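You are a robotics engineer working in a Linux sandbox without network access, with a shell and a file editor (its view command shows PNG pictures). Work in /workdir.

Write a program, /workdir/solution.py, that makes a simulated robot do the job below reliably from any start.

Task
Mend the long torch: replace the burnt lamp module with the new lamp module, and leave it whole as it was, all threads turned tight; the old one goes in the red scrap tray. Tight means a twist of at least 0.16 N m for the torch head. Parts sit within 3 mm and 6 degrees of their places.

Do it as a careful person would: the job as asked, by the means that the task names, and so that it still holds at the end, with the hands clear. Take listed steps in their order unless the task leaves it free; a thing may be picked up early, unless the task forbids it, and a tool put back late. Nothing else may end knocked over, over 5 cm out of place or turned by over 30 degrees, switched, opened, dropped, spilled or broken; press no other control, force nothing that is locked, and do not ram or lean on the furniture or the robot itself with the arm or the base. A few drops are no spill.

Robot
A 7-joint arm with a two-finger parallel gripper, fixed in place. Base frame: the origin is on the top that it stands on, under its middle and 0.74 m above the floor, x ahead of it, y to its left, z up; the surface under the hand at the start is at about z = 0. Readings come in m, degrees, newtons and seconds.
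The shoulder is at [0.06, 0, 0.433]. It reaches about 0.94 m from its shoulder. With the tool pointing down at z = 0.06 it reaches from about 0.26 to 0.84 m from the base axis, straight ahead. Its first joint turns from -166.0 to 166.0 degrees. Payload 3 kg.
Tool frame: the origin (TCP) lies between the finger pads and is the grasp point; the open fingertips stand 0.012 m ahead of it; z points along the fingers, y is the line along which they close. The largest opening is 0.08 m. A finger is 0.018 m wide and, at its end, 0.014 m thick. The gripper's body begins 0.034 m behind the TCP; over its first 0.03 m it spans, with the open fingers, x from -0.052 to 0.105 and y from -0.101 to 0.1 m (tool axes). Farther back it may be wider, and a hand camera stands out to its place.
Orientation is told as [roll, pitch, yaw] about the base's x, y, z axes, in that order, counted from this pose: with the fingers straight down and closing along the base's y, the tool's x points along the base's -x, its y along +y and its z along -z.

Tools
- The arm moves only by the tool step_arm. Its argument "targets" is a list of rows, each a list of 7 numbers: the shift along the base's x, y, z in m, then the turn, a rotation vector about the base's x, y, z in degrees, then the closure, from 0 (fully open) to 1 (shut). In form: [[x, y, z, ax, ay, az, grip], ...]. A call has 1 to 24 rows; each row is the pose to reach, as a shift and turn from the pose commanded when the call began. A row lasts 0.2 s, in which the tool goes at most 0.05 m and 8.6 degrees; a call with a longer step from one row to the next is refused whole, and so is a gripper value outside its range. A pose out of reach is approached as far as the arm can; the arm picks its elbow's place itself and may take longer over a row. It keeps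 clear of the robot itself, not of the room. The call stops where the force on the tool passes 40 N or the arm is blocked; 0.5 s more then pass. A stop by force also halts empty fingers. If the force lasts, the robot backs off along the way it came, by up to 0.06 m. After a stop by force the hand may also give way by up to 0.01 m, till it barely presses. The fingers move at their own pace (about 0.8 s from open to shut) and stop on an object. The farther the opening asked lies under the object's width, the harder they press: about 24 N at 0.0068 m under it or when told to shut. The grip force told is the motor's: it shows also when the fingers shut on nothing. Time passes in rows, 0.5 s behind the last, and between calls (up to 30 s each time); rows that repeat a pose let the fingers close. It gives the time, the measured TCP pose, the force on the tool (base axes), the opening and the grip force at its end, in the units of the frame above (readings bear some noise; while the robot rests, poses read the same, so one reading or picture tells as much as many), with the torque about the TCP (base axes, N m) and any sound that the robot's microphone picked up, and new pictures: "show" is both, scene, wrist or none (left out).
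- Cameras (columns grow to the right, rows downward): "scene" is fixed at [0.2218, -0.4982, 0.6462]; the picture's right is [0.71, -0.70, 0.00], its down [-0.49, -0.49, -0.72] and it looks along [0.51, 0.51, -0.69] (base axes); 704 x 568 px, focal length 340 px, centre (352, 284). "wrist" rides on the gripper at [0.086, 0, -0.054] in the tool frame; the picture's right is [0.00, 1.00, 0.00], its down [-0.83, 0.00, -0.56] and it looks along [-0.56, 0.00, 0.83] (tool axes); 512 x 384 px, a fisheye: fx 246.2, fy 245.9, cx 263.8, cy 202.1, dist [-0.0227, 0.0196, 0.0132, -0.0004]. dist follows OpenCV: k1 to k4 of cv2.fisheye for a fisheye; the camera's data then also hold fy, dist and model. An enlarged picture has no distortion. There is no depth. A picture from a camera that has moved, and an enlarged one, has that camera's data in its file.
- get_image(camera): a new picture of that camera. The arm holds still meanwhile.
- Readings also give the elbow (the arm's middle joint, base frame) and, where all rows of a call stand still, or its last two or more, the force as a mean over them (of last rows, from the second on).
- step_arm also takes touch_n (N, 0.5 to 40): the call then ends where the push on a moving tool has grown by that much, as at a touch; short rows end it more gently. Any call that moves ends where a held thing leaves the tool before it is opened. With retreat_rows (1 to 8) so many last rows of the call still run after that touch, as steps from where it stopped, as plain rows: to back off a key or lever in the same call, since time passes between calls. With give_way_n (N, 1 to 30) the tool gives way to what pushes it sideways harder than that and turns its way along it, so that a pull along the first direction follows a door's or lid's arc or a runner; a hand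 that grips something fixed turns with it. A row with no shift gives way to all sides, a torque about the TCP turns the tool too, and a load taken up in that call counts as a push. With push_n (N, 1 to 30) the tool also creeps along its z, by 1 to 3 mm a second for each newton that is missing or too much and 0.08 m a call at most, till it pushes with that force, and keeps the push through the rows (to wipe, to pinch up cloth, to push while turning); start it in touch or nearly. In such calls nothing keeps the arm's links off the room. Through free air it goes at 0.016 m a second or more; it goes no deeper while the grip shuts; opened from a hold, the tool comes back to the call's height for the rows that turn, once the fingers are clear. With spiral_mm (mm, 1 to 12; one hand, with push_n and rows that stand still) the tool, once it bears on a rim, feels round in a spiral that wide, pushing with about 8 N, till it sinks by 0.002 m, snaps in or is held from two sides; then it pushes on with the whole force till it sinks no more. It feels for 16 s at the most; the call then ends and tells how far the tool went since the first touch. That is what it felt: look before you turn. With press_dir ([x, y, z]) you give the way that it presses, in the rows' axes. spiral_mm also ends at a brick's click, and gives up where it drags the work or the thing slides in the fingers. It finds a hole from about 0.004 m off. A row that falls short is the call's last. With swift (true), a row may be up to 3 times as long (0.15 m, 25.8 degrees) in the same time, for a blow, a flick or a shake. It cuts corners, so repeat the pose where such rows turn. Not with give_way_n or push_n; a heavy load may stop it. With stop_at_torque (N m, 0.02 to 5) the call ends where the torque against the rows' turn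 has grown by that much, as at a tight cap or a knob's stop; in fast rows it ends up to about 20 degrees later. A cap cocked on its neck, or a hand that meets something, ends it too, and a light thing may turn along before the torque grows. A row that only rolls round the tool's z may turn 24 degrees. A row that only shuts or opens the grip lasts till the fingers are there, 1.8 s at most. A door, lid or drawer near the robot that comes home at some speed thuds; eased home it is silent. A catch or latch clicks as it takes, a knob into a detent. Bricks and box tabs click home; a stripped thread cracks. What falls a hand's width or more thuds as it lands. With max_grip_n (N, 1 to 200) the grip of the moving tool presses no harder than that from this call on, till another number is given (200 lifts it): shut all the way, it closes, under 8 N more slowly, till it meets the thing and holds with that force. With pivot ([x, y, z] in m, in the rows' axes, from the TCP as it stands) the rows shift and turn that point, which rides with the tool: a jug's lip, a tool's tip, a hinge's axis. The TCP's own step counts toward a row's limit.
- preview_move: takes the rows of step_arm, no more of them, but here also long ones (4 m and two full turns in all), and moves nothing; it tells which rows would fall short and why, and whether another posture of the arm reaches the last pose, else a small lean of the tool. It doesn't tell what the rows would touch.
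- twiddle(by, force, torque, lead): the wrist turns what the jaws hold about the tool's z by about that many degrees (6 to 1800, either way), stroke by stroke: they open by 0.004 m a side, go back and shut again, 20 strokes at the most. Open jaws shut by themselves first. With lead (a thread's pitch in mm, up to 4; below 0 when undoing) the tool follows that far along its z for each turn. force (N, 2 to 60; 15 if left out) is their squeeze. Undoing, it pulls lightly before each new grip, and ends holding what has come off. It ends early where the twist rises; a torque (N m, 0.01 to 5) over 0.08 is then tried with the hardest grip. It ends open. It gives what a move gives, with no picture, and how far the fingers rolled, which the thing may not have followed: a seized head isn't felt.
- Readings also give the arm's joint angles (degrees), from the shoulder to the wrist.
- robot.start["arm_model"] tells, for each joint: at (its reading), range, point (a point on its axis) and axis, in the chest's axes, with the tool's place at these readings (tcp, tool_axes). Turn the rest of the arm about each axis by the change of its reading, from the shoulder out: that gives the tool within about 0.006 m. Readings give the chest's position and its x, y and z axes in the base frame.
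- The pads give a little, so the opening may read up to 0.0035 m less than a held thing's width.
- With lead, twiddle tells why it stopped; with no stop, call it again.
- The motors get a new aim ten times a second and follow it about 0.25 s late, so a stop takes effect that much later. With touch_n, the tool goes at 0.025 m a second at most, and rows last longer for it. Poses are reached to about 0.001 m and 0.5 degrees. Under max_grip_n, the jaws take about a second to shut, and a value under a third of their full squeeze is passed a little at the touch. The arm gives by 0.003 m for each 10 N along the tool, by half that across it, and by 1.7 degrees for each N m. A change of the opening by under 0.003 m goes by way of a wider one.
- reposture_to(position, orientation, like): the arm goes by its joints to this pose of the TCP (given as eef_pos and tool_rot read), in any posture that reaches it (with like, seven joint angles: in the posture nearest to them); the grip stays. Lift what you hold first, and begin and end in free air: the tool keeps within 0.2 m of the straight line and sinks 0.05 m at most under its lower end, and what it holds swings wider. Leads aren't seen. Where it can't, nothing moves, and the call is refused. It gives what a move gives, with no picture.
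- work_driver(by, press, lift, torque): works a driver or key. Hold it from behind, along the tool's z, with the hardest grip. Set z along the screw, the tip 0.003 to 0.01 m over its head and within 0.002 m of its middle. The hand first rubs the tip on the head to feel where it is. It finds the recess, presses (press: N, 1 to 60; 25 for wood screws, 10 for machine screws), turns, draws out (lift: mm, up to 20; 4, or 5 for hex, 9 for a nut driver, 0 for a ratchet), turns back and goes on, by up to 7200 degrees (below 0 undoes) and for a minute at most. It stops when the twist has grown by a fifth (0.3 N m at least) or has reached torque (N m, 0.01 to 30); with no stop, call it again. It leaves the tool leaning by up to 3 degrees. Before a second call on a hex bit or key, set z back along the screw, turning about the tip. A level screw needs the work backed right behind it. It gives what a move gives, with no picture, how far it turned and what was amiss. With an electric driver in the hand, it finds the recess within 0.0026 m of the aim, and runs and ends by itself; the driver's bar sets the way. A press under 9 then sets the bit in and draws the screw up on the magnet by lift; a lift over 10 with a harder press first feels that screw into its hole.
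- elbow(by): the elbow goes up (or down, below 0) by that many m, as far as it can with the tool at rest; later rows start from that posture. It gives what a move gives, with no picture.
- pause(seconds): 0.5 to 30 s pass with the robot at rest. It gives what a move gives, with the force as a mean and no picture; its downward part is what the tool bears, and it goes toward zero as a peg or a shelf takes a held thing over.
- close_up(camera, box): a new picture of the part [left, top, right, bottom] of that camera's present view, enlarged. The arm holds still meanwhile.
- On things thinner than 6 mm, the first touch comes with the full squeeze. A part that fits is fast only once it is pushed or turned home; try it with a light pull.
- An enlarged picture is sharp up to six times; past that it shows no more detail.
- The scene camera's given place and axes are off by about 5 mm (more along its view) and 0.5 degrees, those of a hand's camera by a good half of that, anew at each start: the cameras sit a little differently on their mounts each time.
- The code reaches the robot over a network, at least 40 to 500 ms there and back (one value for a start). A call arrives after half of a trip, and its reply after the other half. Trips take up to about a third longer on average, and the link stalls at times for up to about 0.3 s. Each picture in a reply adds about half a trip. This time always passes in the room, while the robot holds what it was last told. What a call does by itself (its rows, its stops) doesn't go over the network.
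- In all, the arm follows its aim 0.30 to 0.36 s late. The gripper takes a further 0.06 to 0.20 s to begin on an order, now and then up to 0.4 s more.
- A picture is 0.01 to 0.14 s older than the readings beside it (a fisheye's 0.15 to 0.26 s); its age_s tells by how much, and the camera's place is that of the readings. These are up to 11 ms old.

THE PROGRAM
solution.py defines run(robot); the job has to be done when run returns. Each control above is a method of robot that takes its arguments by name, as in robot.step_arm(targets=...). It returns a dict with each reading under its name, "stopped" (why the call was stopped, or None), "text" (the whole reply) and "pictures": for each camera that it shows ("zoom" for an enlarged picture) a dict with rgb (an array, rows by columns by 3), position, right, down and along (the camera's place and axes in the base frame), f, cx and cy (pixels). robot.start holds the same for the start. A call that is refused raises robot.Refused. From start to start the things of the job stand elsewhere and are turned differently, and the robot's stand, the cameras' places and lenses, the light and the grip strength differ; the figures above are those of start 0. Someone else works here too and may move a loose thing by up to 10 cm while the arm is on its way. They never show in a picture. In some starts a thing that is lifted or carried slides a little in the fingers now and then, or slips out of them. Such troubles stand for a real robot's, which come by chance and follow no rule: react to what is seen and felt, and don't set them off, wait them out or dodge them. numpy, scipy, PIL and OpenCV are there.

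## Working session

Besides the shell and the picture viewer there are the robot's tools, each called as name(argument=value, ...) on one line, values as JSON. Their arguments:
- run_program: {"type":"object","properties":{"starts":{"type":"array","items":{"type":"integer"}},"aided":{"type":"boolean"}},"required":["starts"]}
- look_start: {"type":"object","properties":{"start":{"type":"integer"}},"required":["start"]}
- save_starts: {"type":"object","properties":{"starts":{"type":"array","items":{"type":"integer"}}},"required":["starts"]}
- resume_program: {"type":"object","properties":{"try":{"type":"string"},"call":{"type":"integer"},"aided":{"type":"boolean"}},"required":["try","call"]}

Start 0 reads:
time: 0.0
eef_pos: [0.4251, 0.0664, 0.335]
tool_rot: [0.0, 0.0, 0.0]
contact_force: [0.1, 0.4, -0.5]
wrist_torque: [0.03, -0.03, -0.03]
finger_gap: 0.0797
grasp_force: 0.2
joint angles: [9.1, -22.7, 1.3, 157.9, 0.7, 44.8, 9.8]
elbow: [0.0145, -0.0047, 0.758]
chest position: [0.0003, 0.0001, 0.433]
chest axes: [[1.0, -0.0004, 0.0], [0.0004, 1.0, 0.0], [0.0, 0.0, 1.0]]
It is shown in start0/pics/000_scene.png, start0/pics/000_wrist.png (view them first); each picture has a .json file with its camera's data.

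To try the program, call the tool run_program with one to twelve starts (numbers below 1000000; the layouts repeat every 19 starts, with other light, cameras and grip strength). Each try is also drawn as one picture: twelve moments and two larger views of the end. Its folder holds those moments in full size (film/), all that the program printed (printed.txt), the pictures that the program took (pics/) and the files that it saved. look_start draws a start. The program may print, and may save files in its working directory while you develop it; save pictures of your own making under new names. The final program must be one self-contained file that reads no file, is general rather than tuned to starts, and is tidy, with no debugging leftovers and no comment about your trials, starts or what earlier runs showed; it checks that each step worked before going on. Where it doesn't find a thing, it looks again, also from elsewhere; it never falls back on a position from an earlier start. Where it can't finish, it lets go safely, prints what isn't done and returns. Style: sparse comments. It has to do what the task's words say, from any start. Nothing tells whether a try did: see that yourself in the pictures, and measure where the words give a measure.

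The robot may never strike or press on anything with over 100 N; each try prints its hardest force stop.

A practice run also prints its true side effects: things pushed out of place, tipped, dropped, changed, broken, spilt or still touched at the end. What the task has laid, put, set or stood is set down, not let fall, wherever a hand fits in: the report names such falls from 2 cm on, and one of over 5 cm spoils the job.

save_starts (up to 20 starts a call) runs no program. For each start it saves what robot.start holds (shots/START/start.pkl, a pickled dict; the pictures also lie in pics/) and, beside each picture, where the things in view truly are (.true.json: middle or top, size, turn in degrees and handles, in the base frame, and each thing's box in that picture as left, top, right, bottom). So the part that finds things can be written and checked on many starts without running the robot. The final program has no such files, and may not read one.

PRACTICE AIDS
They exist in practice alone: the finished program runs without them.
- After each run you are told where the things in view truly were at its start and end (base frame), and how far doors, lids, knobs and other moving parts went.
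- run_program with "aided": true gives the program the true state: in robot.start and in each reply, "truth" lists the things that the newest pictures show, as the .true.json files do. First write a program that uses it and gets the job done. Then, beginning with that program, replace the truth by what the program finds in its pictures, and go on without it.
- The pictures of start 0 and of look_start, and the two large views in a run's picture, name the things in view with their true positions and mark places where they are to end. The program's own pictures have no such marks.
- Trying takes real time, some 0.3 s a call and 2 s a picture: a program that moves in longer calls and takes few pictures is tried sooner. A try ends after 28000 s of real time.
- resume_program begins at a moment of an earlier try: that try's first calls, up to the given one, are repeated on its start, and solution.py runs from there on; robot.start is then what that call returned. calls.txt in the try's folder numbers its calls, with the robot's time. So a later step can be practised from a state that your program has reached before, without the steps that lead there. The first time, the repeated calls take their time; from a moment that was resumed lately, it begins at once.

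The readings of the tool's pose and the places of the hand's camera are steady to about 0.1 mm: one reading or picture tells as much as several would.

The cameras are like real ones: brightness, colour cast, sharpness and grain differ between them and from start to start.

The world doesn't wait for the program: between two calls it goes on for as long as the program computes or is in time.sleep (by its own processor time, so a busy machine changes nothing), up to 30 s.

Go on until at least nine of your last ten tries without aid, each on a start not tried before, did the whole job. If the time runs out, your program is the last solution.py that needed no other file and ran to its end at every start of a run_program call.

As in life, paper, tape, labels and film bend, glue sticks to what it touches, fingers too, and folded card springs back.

```bash
cd /workdir; ls -laR . | head -50; cat start0/pics/*.json; nproc; python3 --version; pip list 2>/dev/null | head -50
```

```text
.:
total 16
drwxr-xr-x  4 agent agent 4096 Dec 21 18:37 .
drwxr-xr-x 22 root  root  4096 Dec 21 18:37 ..
drwxr-xr-x  2 agent agent 4096 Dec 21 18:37 pics
drwxr-xr-x  3 agent agent 4096 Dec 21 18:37 start0

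./pics:
total 8
drwxr-xr-x 2 agent agent 4096 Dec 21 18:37 .
drwxr-xr-x 4 agent agent 4096 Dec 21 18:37 ..

./start0:
total 12
drwxr-xr-x 3 agent agent 4096 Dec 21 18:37 .
drwxr-xr-x 4 agent agent 4096 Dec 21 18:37 ..
drwxr-xr-x 2 agent agent 4096 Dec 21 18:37 pics

./start0/pics:
total 712
drwxr-xr-x 2 agent agent   4096 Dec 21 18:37 .
drwxr-xr-x 3 agent agent   4096 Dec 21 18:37 ..
-rw-r--r-- 1 agent agent    199 Jan  1  1970 000_scene.json
-rw-r--r-- 1 agent agent 494991 Jan  1  1970 000_scene.png
-rw-r--r-- 1 agent agent    272 Jan  1  1970 000_wrist.json
-rw-r--r-- 1 agent agent 215360 Jan  1  1970 000_wrist.png
{"position": [0.2218, -0.4982, 0.6462], "right": [0.7115, -0.7027, 0.0], "down": [-0.4873, -0.4934, -0.7205], "along": [0.5063, 0.5126, -0.6935], "f": 340.5, "cx": 352.0, "cy": 284.0, "age_s": 0.044}{"position": [0.3383, 0.0661, 0.3892], "right": [-0.0011, 1.0, -0.0003], "down": [0.8269, 0.001, 0.5623], "along": [0.5623, 0.0004, -0.8269], "f": 246.2, "cx": 263.8, "cy": 202.1, "fy": 245.9, "dist": [-0.0227, 0.0196, 0.0132, -0.0004], "model": "fisheye", "age_s": 0.207}2
Python 3.13.15
```

View /workdir/start0/pics/000_scene.png

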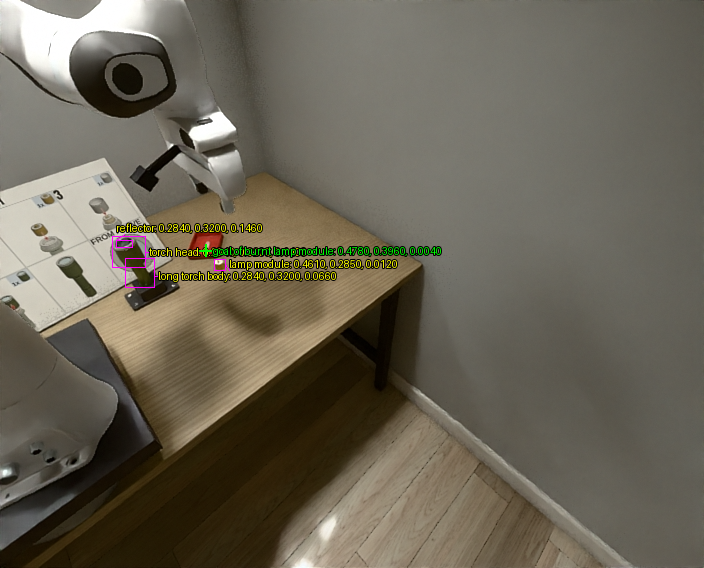

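View /workdir/start0/pics/000_wrist.png

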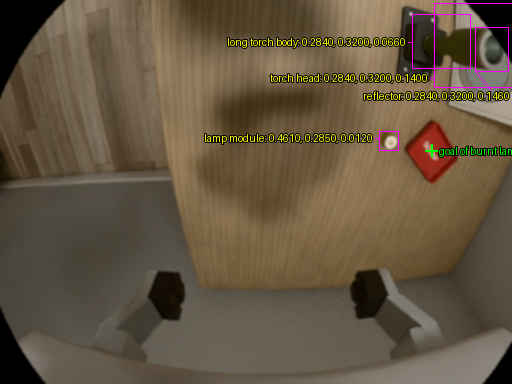

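save_starts(starts=[0,1,2,3,4,5,6,7,8,9,10,11,12,13,14,15,16,17,18])

```text
shots/0: start.pkl, pics/000_scene.true.json, pics/000_wrist.true.json
shots/1: start.pkl, pics/000_scene.true.json, pics/000_wrist.true.json
shots/2: start.pkl, pics/000_scene.true.json, pics/000_wrist.true.json
shots/3: start.pkl, pics/000_scene.true.json, pics/000_wrist.true.json
shots/4: start.pkl, pics/000_scene.true.json, pics/000_wrist.true.json
shots/5: start.pkl, pics/000_scene.true.json, pics/000_wrist.true.json
shots/6: start.pkl, pics/000_scene.true.json, pics/000_wrist.true.json
shots/7: start.pkl, pics/000_scene.true.json, pics/000_wrist.true.json
shots/8: start.pkl, pics/000_scene.true.json, pics/000_wrist.true.json
shots/9: start.pkl, pics/000_scene.true.json, pics/000_wrist.true.json
shots/10: start.pkl, pics/000_scene.true.json, pics/000_wrist.true.json
shots/11: start.pkl, pics/000_scene.true.json, pics/000_wrist.true.json
shots/12: start.pkl, pics/000_scene.true.json, pics/000_wrist.true.json
shots/13: start.pkl, pics/000_scene.true.json, pics/000_wrist.true.json
shots/14: start.pkl, pics/000_scene.true.json, pics/000_wrist.true.json
shots/15: start.pkl, pics/000_scene.true.json, pics/000_wrist.true.json
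shots/16: start.pkl, pics/000_scene.true.json, pics/000_wrist.true.json
shots/17: start.pkl, pics/000_scene.true.json, pics/000_wrist.true.json
shots/18: start.pkl, pics/000_scene.true.json, pics/000_wrist.true.json
```

```bash
cd /workdir; ls -R shots | head -40; cat shots/0/pics/*.true.json; python3 -c "
import pickle
d=pickle.load(open('shots/0/start.pkl','rb'))
for k,v in d.items():
    if k=='pictures':
        for c,p in v.items(): print(c,{a:(b if a!='rgb' else b.shape) for a,b in p.items()})
    else: print(k,v)
"; python3 -c "import cv2,scipy,numpy;print(cv2.__version__,scipy.__version__,numpy.__version__)"; free -g
```

```text
shots:
0
1
10
11
12
13
14
15
16
17
18
2
3
4
5
6
7
8
9

shots/0:
pics
start.pkl

shots/0/pics:
000_scene.json
000_scene.png
000_scene.true.json
000_wrist.json
000_wrist.png
000_wrist.true.json

shots/1:
pics
start.pkl

shots/1/pics:
000_scene.json
000_scene.png
{"time_s": 0.0, "things": [{"name": "lamp module", "centre": [0.461, 0.285, 0.012], "size": [0.026, 0.026, 0.024], "yaw": 2.0, "tilt": 0, "foot_top_z": [0.0, 0.025], "box": [214, 259, 225, 270]}, {"name": "reflector", "centre": [0.284, 0.32, 0.146], "size": [0.038, 0.038, 0.028], "yaw": 0.0, "tilt": 0, "foot_top_z": [0.132, 0.16], "box": [116, 240, 132, 247]}, {"name": "torch head", "centre": [0.284, 0.32, 0.14], "size": [0.049, 0.049, 0.055], "yaw": 0.0, "tilt": 0, "foot_top_z": [0.112, 0.167], "box": [112, 236, 145, 267]}, {"name": "scrap tray", "top": [0.478, 0.396, 0.004], "size": [0.104, 0.079], "yaw": 51.0}, {"name": "long torch body", "centre": [0.284, 0.32, 0.066], "size": [0.048, 0.048, 0.116], "yaw": 0.0, "tilt": 0, "foot_top_z": [0.008, 0.124], "box": [125, 258, 154, 287]}]}{"time_s": 0.0, "things": [{"name": "lamp module", "centre": [0.461, 0.285, 0.012], "size": [0.026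, 0.026, 0.024], "yaw": 2.0, "tilt": 0, "foot_top_z": [0.0, 0.025], "box": [379, 131, 398, 150]}, {"name": "reflector", "centre": [0.284, 0.32, 0.146], "size": [0.038, 0.038, 0.028], "yaw": 0.0, "tilt": 0, "foot_top_z": [0.132, 0.16], "box": [475, 27, 508, 71]}, {"name": "torch head", "centre": [0.284, 0.32, 0.14], "size": [0.049, 0.049, 0.055], "yaw": 0.0, "tilt": 0, "foot_top_z": [0.112, 0.167], "box": [434, 3, 520, 87]}, {"name": "scrap tray", "top": [0.478, 0.396, 0.004], "size": [0.104, 0.079], "yaw": 51.0}, {"name": "long torch body", "centre": [0.284, 0.32, 0.066], "size": [0.048, 0.048, 0.116], "yaw": 0.0, "tilt": 0, "foot_top_z": [0.008, 0.124], "box": [412, 14, 470, 68]}]}stopped None
text time: 0.0
eef_pos: [0.4251, 0.0664, 0.335]
tool_rot: [0.0, 0.0, 0.0]
contact_force: [0.1, 0.4, -0.5]
wrist_torque: [0.03, -0.03, -0.03]
finger_gap: 0.0797
grasp_force: 0.2
joint angles: [9.1, -22.7, 1.3, 157.9, 0.7, 44.8, 9.8]
elbow: [0.0145, -0.0047, 0.758]
chest position: [0.0003, 0.0001, 0.433]
chest axes: [[1.0, -0.0004, 0.0], [0.0004, 1.0, 0.0], [0.0, 0.0, 1.0]]
time 0.0
eef_pos [0.4251, 0.0664, 0.335]
tool_rot [0.0, 0.0, 0.0]
contact_force [0.1, 0.4, -0.5]
wrist_torque [0.03, -0.03, -0.03]
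finger_gap 0.0797
grasp_force 0.2
joint angles [9.1, -22.7, 1.3, 157.9, 0.7, 44.8, 9.8]
elbow [0.0145, -0.0047, 0.758]
chest position [0.0003, 0.0001, 0.433]
chest axes [[1.0, -0.0004, 0.0], [0.0004, 1.0, 0.0], [0.0, 0.0, 1.0]]
scene {'position': array([ 0.2218, -0.4982,  0.6462]), 'right': array([ 0.7115, -0.7027,  0.    ]), 'down': array([-0.4873, -0.4934, -0.7205]), 'along': array([ 0.5063,  0.5126, -0.6935]), 'f': 340.5, 'cx': 352.0, 'cy': 284.0, 'age_s': 0.044, 'rgb': (568, 704, 3)}
wrist {'position': array([0.3383, 0.0661, 0.3892]), 'right': array([-1.1e-03,  1.0e+00, -3.0e-04]), 'down': array([0.8269, 0.001 , 0.5623]), 'along': array([ 5.623e-01,  4.000e-04, -8.269e-01]), 'f': 246.2, 'cx': 263.8, 'cy': 202.1, 'fy': 245.9, 'dist': array([-0.0227,  0.0196,  0.0132, -0.0004]), 'model': 'fisheye', 'age_s': 0.207, 'rgb': (384, 512, 3)}
arm_model {'at': [9.07, -22.72, 1.33, 157.93, 0.73, 44.79, 9.79], 'range': [[-164.0, 164.0], [-99.0, 99.0], [-164.0, 164.0], [6.0, 174.0], [-164.0, 164.0], [-33.0, 179.0], [-209.0, 119.0]], 'point': [[0.06, 0.0, 0.0], [0.06, 0.0, 0.0], [-0.0605, -0.0192, 0.2915], [0.0143, -0.0054, 0.3234], [0.3384, 0.0515, 0.109], [0.3384, 0.0515, 0.109], [0.4251, 0.0665, 0.002]], 'axis': [[0.0, 0.0, 1.0], [-0.1576, 0.9875, 0.0], [-0.3815, -0.0609, 0.9224], [-0.1786, 0.9839, -0.009], [0.6943, 0.1196, -0.7096], [-0.1697, 0.9855, 0.0], [0.0, 0.0, -1.0]], 'slides': [False, False, False, False, False, False, False], 'tcp': [0.4251, 0.0665, -0.098], 'tool_axes': [[-1.0, 0.0004, 0.0], [0.0004, 1.0, 0.0], [0.0, 0.0, -1.0]]}
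4.12.0 1.16.1 2.3.5
               total        used        free      shared  buff/cache   available
Mem:               3           0           3           0           0           3
Swap:              0           0           0
```

```bash
cd /workdir; python3 -c "
import pickle,json,cv2,numpy as np
ims=[];w=[]
for s in range(19):
    d=pickle.load(open(f'shots/{s}/start.pkl','rb'))
    th={}
    for c in ['scene','wrist']:
        for t in json.load(open(f'shots/{s}/pics/000_{c}.true.json'))['things']:
            th[t['name']]=t
    print(s,d['eef_pos'],d['tool_rot'],d['pictures']['scene']['position'],d['pictures']['scene']['f'],d['pictures']['wrist']['f'])
    for n,t in th.items(): print('    ',n,t.get('centre',t.get('top')),t['size'],t['yaw'],t.get('foot_top_z'))
    a=d['pictures']['scene']['rgb'][:,:,::-1].copy();cv2.putText(a,str(s),(10,550),0,1.5,(0,255,0),3);ims.append(a)
    a=d['pictures']['wrist']['rgb'][:,:,::-1].copy();cv2.putText(a,str(s),(10,350),0,1.5,(0,255,0),3);w.append(a)
import os;os.makedirs('v',exist_ok=True)
ims.append(ims[0]*0);w.append(w[0]*0)
for k in range(4):
    g=ims[k*6:k*6+6]
    while len(g)<6:g.append(ims[0]*0)
    cv2.imwrite(f'v/sc{k}.png',np.vstack([np.hstack(g[:3]),np.hstack(g[3:])]))
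cv2.imwrite('v/wr.png',np.vstack([np.hstack(w[i*4:i*4+4]) for i in range(5)]))
"
```

```text
0 [0.4251, 0.0664, 0.335] [0.0, 0.0, 0.0] [ 0.2218 -0.4982  0.6462] 340.5 246.2
     lamp module [0.461, 0.285, 0.012] [0.026, 0.026, 0.024] 2.0 [0.0, 0.025]
     reflector [0.284, 0.32, 0.146] [0.038, 0.038, 0.028] 0.0 [0.132, 0.16]
     torch head [0.284, 0.32, 0.14] [0.049, 0.049, 0.055] 0.0 [0.112, 0.167]
     scrap tray [0.478, 0.396, 0.004] [0.104, 0.079] 51.0 None
     long torch body [0.284, 0.32, 0.066] [0.048, 0.048, 0.116] 0.0 [0.008, 0.124]
1 [0.4785, 0.0796, 0.3791] [0.0, 0.0, 0.0] [-0.317  -0.0474  0.9519] 780.3 246.2
     lamp module [0.669, 0.269, 0.012] [0.026, 0.026, 0.024] -159.0 [0.0, 0.025]
     reflector [0.384, 0.27, 0.146] [0.038, 0.038, 0.028] 0.0 [0.132, 0.16]
     torch head [0.384, 0.27, 0.14] [0.049, 0.049, 0.055] 0.0 [0.112, 0.167]
     burnt lamp module [0.384, 0.27, 0.128] [0.026, 0.026, 0.024] 0.0 [0.116, 0.141]
     scrap tray [0.544, 0.282, 0.004] [0.104, 0.079] 116.0 None
     long torch body [0.384, 0.27, 0.066] [0.048, 0.048, 0.116] 0.0 [0.008, 0.124]
     red scrap tray [0.544, 0.282, 0.011] [0.11, 0.085, 0.022] 116.0 [0.0, 0.022]
2 [0.2745, 0.4525, 0.3605] [0.0, 0.0, 0.0] [-0.257   0.0554  0.6769] 780.3 246.2
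     lamp module [0.415, 0.313, 0.012] [0.026, 0.026, 0.024] 168.0 [0.0, 0.025]
     reflector [0.284, 0.22, 0.146] [0.038, 0.038, 0.028] 0.0 [0.132, 0.16]
     torch head [0.284, 0.22, 0.14] [0.049, 0.049, 0.055] 0.0 [0.112, 0.167]
     scrap tray [0.51, 0.281, 0.004] [0.104, 0.079] -7.0 None
     leaflet [0.272, 0.462, 0.133] [0.42, 0.193, 0.265] -3.0 [0.0, 0.265]
     long torch body [0.284, 0.22, 0.066] [0.048, 0.048, 0.116] 0.0 [0.008, 0.124]
3 [0.4849, 0.0162, 0.348] [0.0, 0.0, -0.1] [ 0.6299 -0.129   1.2789] 780.3 246.2
     lamp module [0.651, 0.362, 0.012] [0.026, 0.026, 0.024] -55.0 [0.0, 0.025]
     reflector [0.384, 0.32, 0.146] [0.038, 0.038, 0.028] 0.0 [0.132, 0.16]
     torch head [0.384, 0.32, 0.14] [0.049, 0.049, 0.055] 0.0 [0.112, 0.167]
     burnt lamp module [0.384, 0.32, 0.128] [0.026, 0.026, 0.024] 0.0 [0.116, 0.141]
     scrap tray [0.398, 0.214, 0.004] [0.104, 0.079] -145.0 None
     red scrap tray [0.398, 0.214, 0.011] [0.11, 0.085, 0.022] -145.0 [0.0, 0.022]
     long torch body [0.384, 0.32, 0.066] [0.048, 0.048, 0.116] 0.0 [0.008, 0.124]
4 [0.4711, 0.1157, 0.3381] [0.0, 0.0, 0.0] [ 0.0773 -0.2513  0.9444] 646.1 246.2
     lamp module [0.546, -0.133, 0.012] [0.026, 0.026, 0.024] -171.0 [0.0, 0.025]
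     reflector [0.356, -0.045, 0.146] [0.038, 0.038, 0.028] -45.0 [0.132, 0.16]
     torch head [0.356, -0.045, 0.14] [0.049, 0.049, 0.055] -45.0 [0.112, 0.167]
     burnt lamp module [0.356, -0.045, 0.128] [0.026, 0.026, 0.024] -45.0 [0.116, 0.141]
     scrap tray [0.359, -0.21, 0.004] [0.104, 0.079] 63.0 None
     leaflet [0.445, 0.139, 0.133] [0.42, 0.193, 0.265] -40.0 [0.0, 0.265]
     long torch body [0.356, -0.045, 0.066] [0.048, 0.048, 0.116] -45.0 [0.008, 0.124]
5 [-0.1272, 0.3988, 0.3292] [0.0, 0.0, 0.0] [0.4264 0.3535 0.9584] 780.3 246.2
     lamp module [0.106, 0.335, 0.012] [0.026, 0.026, 0.024] 78.0 [0.0, 0.025]
     reflector [0.045, 0.427, 0.146] [0.038, 0.038, 0.028] 45.0 [0.132, 0.16]
     torch head [0.045, 0.427, 0.14] [0.049, 0.049, 0.055] 45.0 [0.112, 0.167]
     burnt lamp module [0.045, 0.427, 0.128] [0.026, 0.026, 0.024] 45.0 [0.116, 0.141]
     scrap tray [0.194, 0.513, 0.004] [0.104, 0.079] -68.0 None
     long torch body [0.045, 0.427, 0.066] [0.048, 0.048, 0.116] 45.0 [0.008, 0.124]
     leaflet [-0.069, 0.664, 0.133] [0.42, 0.193, 0.265] 42.0 [0.0, 0.265]
     yellow collar bit [-0.346, 0.184, 0.033] [0.012, 0.012, 0.05] 45.0 [0.008, 0.058]
     purple collar bit [-0.364, 0.166, 0.033] [0.012, 0.012, 0.05] 45.0 [0.008, 0.058]
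6 [0.4605, 0.0234, 0.3554] [0.0, 0.0, -0.1] [0.7624 0.0329 0.984 ] 750.7 246.2
     lamp module [0.446, 0.248, 0.012] [0.026, 0.026, 0.024] -48.0 [0.0, 0.025]
     reflector [0.434, 0.32, 0.146] [0.038, 0.038, 0.028] 0.0 [0.132, 0.16]
     torch head [0.434, 0.32, 0.14] [0.049, 0.049, 0.055] 0.0 [0.112, 0.167]
     burnt lamp module [0.434, 0.32, 0.128] [0.026, 0.026, 0.024] 0.0 [0.116, 0.141]
     scrap tray [0.712, 0.351, 0.004] [0.104, 0.079] 23.0 None
     long torch body [0.434, 0.32, 0.066] [0.048, 0.048, 0.116] 0.0 [0.008, 0.124]
7 [0.4671, 0.1302, 0.3189] [-0.1, -0.1, 0.0] [ 0.3595 -0.3176  1.0001] 653.2 246.2
     lamp module [0.615, -0.15, 0.012] [0.026, 0.026, 0.024] 52.0 [0.0, 0.025]
     reflector [0.498, -0.045, 0.146] [0.038, 0.038, 0.028] -45.0 [0.132, 0.16]
     torch head [0.498, -0.045, 0.14] [0.049, 0.049, 0.055] -45.0 [0.112, 0.167]
     burnt lamp module [0.498, -0.045, 0.128] [0.026, 0.026, 0.024] -45.0 [0.116, 0.141]
     scrap tray [0.488, -0.234, 0.004] [0.104, 0.079] -37.0 None
     long torch body [0.498, -0.045, 0.066] [0.048, 0.048, 0.116] -45.0 [0.008, 0.124]
     leaflet [0.681, 0.09, 0.133] [0.42, 0.193, 0.265] -37.0 [0.0, 0.265]
     yellow collar bit [0.255, 0.346, 0.033] [0.012, 0.012, 0.05] -45.0 [0.008, 0.058]
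     purple collar bit [0.237, 0.364, 0.033] [0.012, 0.012, 0.05] -45.0 [0.008, 0.058]
     ten millimetre socket [0.198, 0.304, 0.014] [0.015, 0.015, 0.027] -45.0 [0.0, 0.027]
8 [-0.0247, -0.3865, 0.374] [0.0, 0.0, 0.0] [-0.0875 -0.7202  0.8864] 780.3 246.2
     lamp module [0.073, -0.284, 0.012] [0.026, 0.026, 0.024] -173.0 [0.0, 0.025]
     reflector [0.22, -0.284, 0.146] [0.038, 0.038, 0.028] -90.0 [0.132, 0.16]
     torch head [0.22, -0.284, 0.14] [0.049, 0.049, 0.055] -90.0 [0.112, 0.167]
     scrap tray [0.244, -0.411, 0.004] [0.104, 0.079] -111.0 None
     long torch body [0.22, -0.284, 0.066] [0.048, 0.048, 0.116] -90.0 [0.008, 0.124]
9 [0.4036, 0.1414, 0.371] [0.0, 0.0, 0.0] [ 0.7643 -0.1616  0.8587] 780.3 246.2
     lamp module [0.456, 0.301, 0.012] [0.026, 0.026, 0.024] 18.0 [0.0, 0.025]
     reflector [0.384, 0.22, 0.146] [0.038, 0.038, 0.028] 0.0 [0.132, 0.16]
     torch head [0.384, 0.22, 0.14] [0.049, 0.049, 0.055] 0.0 [0.112, 0.167]
     burnt lamp module [0.384, 0.22, 0.128] [0.026, 0.026, 0.024] 0.0 [0.116, 0.141]
     scrap tray [0.53, 0.142, 0.004] [0.104, 0.079] 147.0 None
     long torch body [0.384, 0.22, 0.066] [0.048, 0.048, 0.116] 0.0 [0.008, 0.124]
     red scrap tray [0.53, 0.142, 0.011] [0.11, 0.085, 0.022] 147.0 [0.0, 0.022]
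     leaflet [0.35, 0.461, 0.133] [0.42, 0.193, 0.265] 1.0 [0.0, 0.265]
10 [0.3323, 0.2677, 0.3949] [0.0, 0.0, 0.0] [-0.4233  0.126   0.4183] 780.3 246.2
     lamp module [0.282, 0.387, 0.012] [0.026, 0.026, 0.024] 12.0 [0.0, 0.025]
     reflector [0.234, 0.32, 0.146] [0.038, 0.038, 0.028] 0.0 [0.132, 0.16]
     torch head [0.234, 0.32, 0.14] [0.049, 0.049, 0.055] 0.0 [0.112, 0.167]
     burnt lamp module [0.234, 0.32, 0.128] [0.026, 0.026, 0.024] 0.0 [0.116, 0.141]
     scrap tray [0.466, 0.297, 0.004] [0.104, 0.079] -154.0 None
     long torch body [0.234, 0.32, 0.066] [0.048, 0.048, 0.116] 0.0 [0.008, 0.124]
     red scrap tray [0.466, 0.297, 0.011] [0.11, 0.085, 0.022] -154.0 [0.0, 0.022]
     leaflet [0.276, 0.561, 0.133] [0.42, 0.193, 0.265] -4.0 [0.0, 0.265]
11 [0.3748, -0.4118, 0.3578] [0.0, 0.0, 0.0] [ 0.0521 -0.6493  0.6459] 264.2 246.2
     lamp module [0.483, -0.089, 0.012] [0.026, 0.026, 0.024] 177.0 [0.0, 0.025]
     reflector [0.427, -0.116, 0.146] [0.038, 0.038, 0.028] -45.0 [0.132, 0.16]
     torch head [0.427, -0.116, 0.14] [0.049, 0.049, 0.055] -45.0 [0.112, 0.167]
     scrap tray [0.544, -0.188, 0.004] [0.104, 0.079] -10.0 None
     long torch body [0.427, -0.116, 0.066] [0.048, 0.048, 0.116] -45.0 [0.008, 0.124]
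     red scrap tray [0.544, -0.188, 0.011] [0.11, 0.085, 0.022] -10.0 [0.0, 0.022]
12 [-0.0398, -0.4644, 0.3698] [0.0, 0.0, 0.0] [-0.0124 -0.5294  0.9634] 780.3 246.2
     lamp module [0.281, -0.388, 0.012] [0.026, 0.026, 0.024] 156.0 [0.0, 0.025]
     reflector [0.27, -0.284, 0.146] [0.038, 0.038, 0.028] -90.0 [0.132, 0.16]
     torch head [0.27, -0.284, 0.14] [0.049, 0.049, 0.055] -90.0 [0.112, 0.167]
     burnt lamp module [0.27, -0.284, 0.128] [0.026, 0.026, 0.024] -90.0 [0.116, 0.141]
     scrap tray [0.288, -0.499, 0.004] [0.104, 0.079] 43.0 None
13 [0.463, 0.2758, 0.4128] [0.0, 0.0, 0.0] [ 0.4083 -0.1664  1.2983] 780.3 246.2
     lamp module [0.369, 0.403, 0.012] [0.026, 0.026, 0.024] -80.0 [0.0, 0.025]
     reflector [0.334, 0.32, 0.146] [0.038, 0.038, 0.028] 0.0 [0.132, 0.16]
     torch head [0.334, 0.32, 0.14] [0.049, 0.049, 0.055] 0.0 [0.112, 0.167]
     burnt lamp module [0.334, 0.32, 0.128] [0.026, 0.026, 0.024] 0.0 [0.116, 0.141]
     scrap tray [0.411, 0.18, 0.004] [0.104, 0.079] -74.0 None
     long torch body [0.334, 0.32, 0.066] [0.048, 0.048, 0.116] 0.0 [0.008, 0.124]
     red scrap tray [0.411, 0.18, 0.011] [0.11, 0.085, 0.022] -74.0 [0.0, 0.022]
     leaflet [0.426, 0.543, 0.133] [0.42, 0.193, 0.265] 2.0 [0.0, 0.265]
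14 [0.4833, 0.2826, 0.3056] [0.0, 0.0, 0.0] [-0.3077 -0.0244  0.4612] 780.3 246.2
     lamp module [0.428, 0.192, 0.012] [0.026, 0.026, 0.024] 65.0 [0.0, 0.025]
     reflector [0.334, 0.32, 0.146] [0.038, 0.038, 0.028] 0.0 [0.132, 0.16]
     torch head [0.334, 0.32, 0.14] [0.049, 0.049, 0.055] 0.0 [0.112, 0.167]
     burnt lamp module [0.334, 0.32, 0.128] [0.026, 0.026, 0.024] 0.0 [0.116, 0.141]
     scrap tray [0.545, 0.267, 0.004] [0.104, 0.079] 28.0 None
     long torch body [0.334, 0.32, 0.066] [0.048, 0.048, 0.116] 0.0 [0.008, 0.124]
     red scrap tray [0.545, 0.267, 0.011] [0.11, 0.085, 0.022] 28.0 [0.0, 0.022]
     leaflet [0.401, 0.574, 0.133] [0.42, 0.193, 0.265] -2.0 [0.0, 0.265]
15 [0.3748, 0.3551, 0.3117] [0.0, 0.0, 0.0] [0.7295 0.0223 0.9616] 731.2 246.2
     lamp module [0.663, 0.335, 0.012] [0.026, 0.026, 0.024] 60.0 [0.0, 0.025]
     reflector [0.634, 0.27, 0.146] [0.038, 0.038, 0.028] 0.0 [0.132, 0.16]
     torch head [0.634, 0.27, 0.14] [0.049, 0.049, 0.055] 0.0 [0.112, 0.167]
     burnt lamp module [0.634, 0.27, 0.128] [0.026, 0.026, 0.024] 0.0 [0.116, 0.141]
     scrap tray [0.785, 0.297, 0.004] [0.104, 0.079] -176.0 None
     yellow collar bit [0.186, 0.375, 0.033] [0.012, 0.012, 0.05] 0.0 [0.008, 0.058]
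     purple collar bit [0.16, 0.375, 0.033] [0.012, 0.012, 0.05] 0.0 [0.008, 0.058]
     ten millimetre socket [0.175, 0.305, 0.014] [0.015, 0.015, 0.027] 0.0 [0.0, 0.027]
     long torch body [0.634, 0.27, 0.066] [0.048, 0.048, 0.116] 0.0 [0.008, 0.124]
     red collar bit [0.134, 0.375, 0.033] [0.012, 0.012, 0.05] 0.0 [0.008, 0.058]
     leaflet [0.644, 0.515, 0.133] [0.42, 0.193, 0.265] 1.0 [0.0, 0.265]
     pink collar bit [0.108, 0.375, 0.033] [0.012, 0.012, 0.05] 0.0 [0.008, 0.058]
     fourteen millimetre socket [0.135, 0.305, 0.014] [0.02, 0.02, 0.027] 0.0 [0.0, 0.027]
     short bit rail [0.15, 0.24, 0.011] [0.064, 0.02, 0.022] 0.0 [0.0, 0.022]
     extension bar [0.16, 0.18, 0.027] [0.013, 0.013, 0.054] 0.0 [0.0, 0.054]
     blue collar bit [0.082, 0.375, 0.033] [0.012, 0.012, 0.05] 0.0 [0.008, 0.058]
16 [0.3792, -0.2488, 0.3301] [0.0, 0.0, 0.0] [ 0.0017 -0.4446  0.9833] 750.0 246.2
     lamp module [0.268, -0.619, 0.012] [0.026, 0.026, 0.024] -78.0 [0.0, 0.025]
     reflector [0.22, -0.334, 0.146] [0.038, 0.038, 0.028] -90.0 [0.132, 0.16]
     torch head [0.22, -0.334, 0.14] [0.049, 0.049, 0.055] -90.0 [0.112, 0.167]
     burnt lamp module [0.22, -0.334, 0.128] [0.026, 0.026, 0.024] -90.0 [0.116, 0.141]
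     scrap tray [0.262, -0.489, 0.004] [0.104, 0.079] -46.0 None
     leaflet [0.476, -0.341, 0.133] [0.42, 0.193, 0.265] -89.0 [0.0, 0.265]
     long torch body [0.22, -0.334, 0.066] [0.048, 0.048, 0.116] -90.0 [0.008, 0.124]
     red scrap tray [0.262, -0.489, 0.011] [0.11, 0.085, 0.022] -46.0 [0.0, 0.022]
17 [0.4961, 0.0903, 0.411] [0.0, 0.0, -0.1] [ 0.221  -0.6476  0.8063] 291.8 246.2
     lamp module [0.514, 0.215, 0.012] [0.026, 0.026, 0.024] -51.0 [0.0, 0.025]
     reflector [0.384, 0.22, 0.146] [0.038, 0.038, 0.028] 0.0 [0.132, 0.16]
     torch head [0.384, 0.22, 0.14] [0.049, 0.049, 0.055] 0.0 [0.112, 0.167]
     burnt lamp module [0.384, 0.22, 0.128] [0.026, 0.026, 0.024] 0.0 [0.116, 0.141]
     scrap tray [0.656, 0.206, 0.004] [0.104, 0.079] 160.0 None
     long torch body [0.384, 0.22, 0.066] [0.048, 0.048, 0.116] 0.0 [0.008, 0.124]
18 [0.4694, 0.2313, 0.3831] [0.0, 0.0, 0.0] [ 0.3806 -0.1129  1.0116] 727.3 246.2
     lamp module [0.455, 0.308, 0.012] [0.026, 0.026, 0.024] -101.0 [0.0, 0.025]
     reflector [0.334, 0.22, 0.146] [0.038, 0.038, 0.028] 0.0 [0.132, 0.16]
     torch head [0.334, 0.22, 0.14] [0.049, 0.049, 0.055] 0.0 [0.112, 0.167]
     burnt lamp module [0.334, 0.22, 0.128] [0.026, 0.026, 0.024] 0.0 [0.116, 0.141]
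     scrap tray [0.542, 0.115, 0.004] [0.104, 0.079] 42.0 None
     long torch body [0.334, 0.22, 0.066] [0.048, 0.048, 0.116] 0.0 [0.008, 0.124]
     red scrap tray [0.542, 0.115, 0.011] [0.11, 0.085, 0.022] 42.0 [0.0, 0.022]
     leaflet [0.289, 0.472, 0.133] [0.42, 0.193, 0.265] 0.0 [0.0, 0.265]
```

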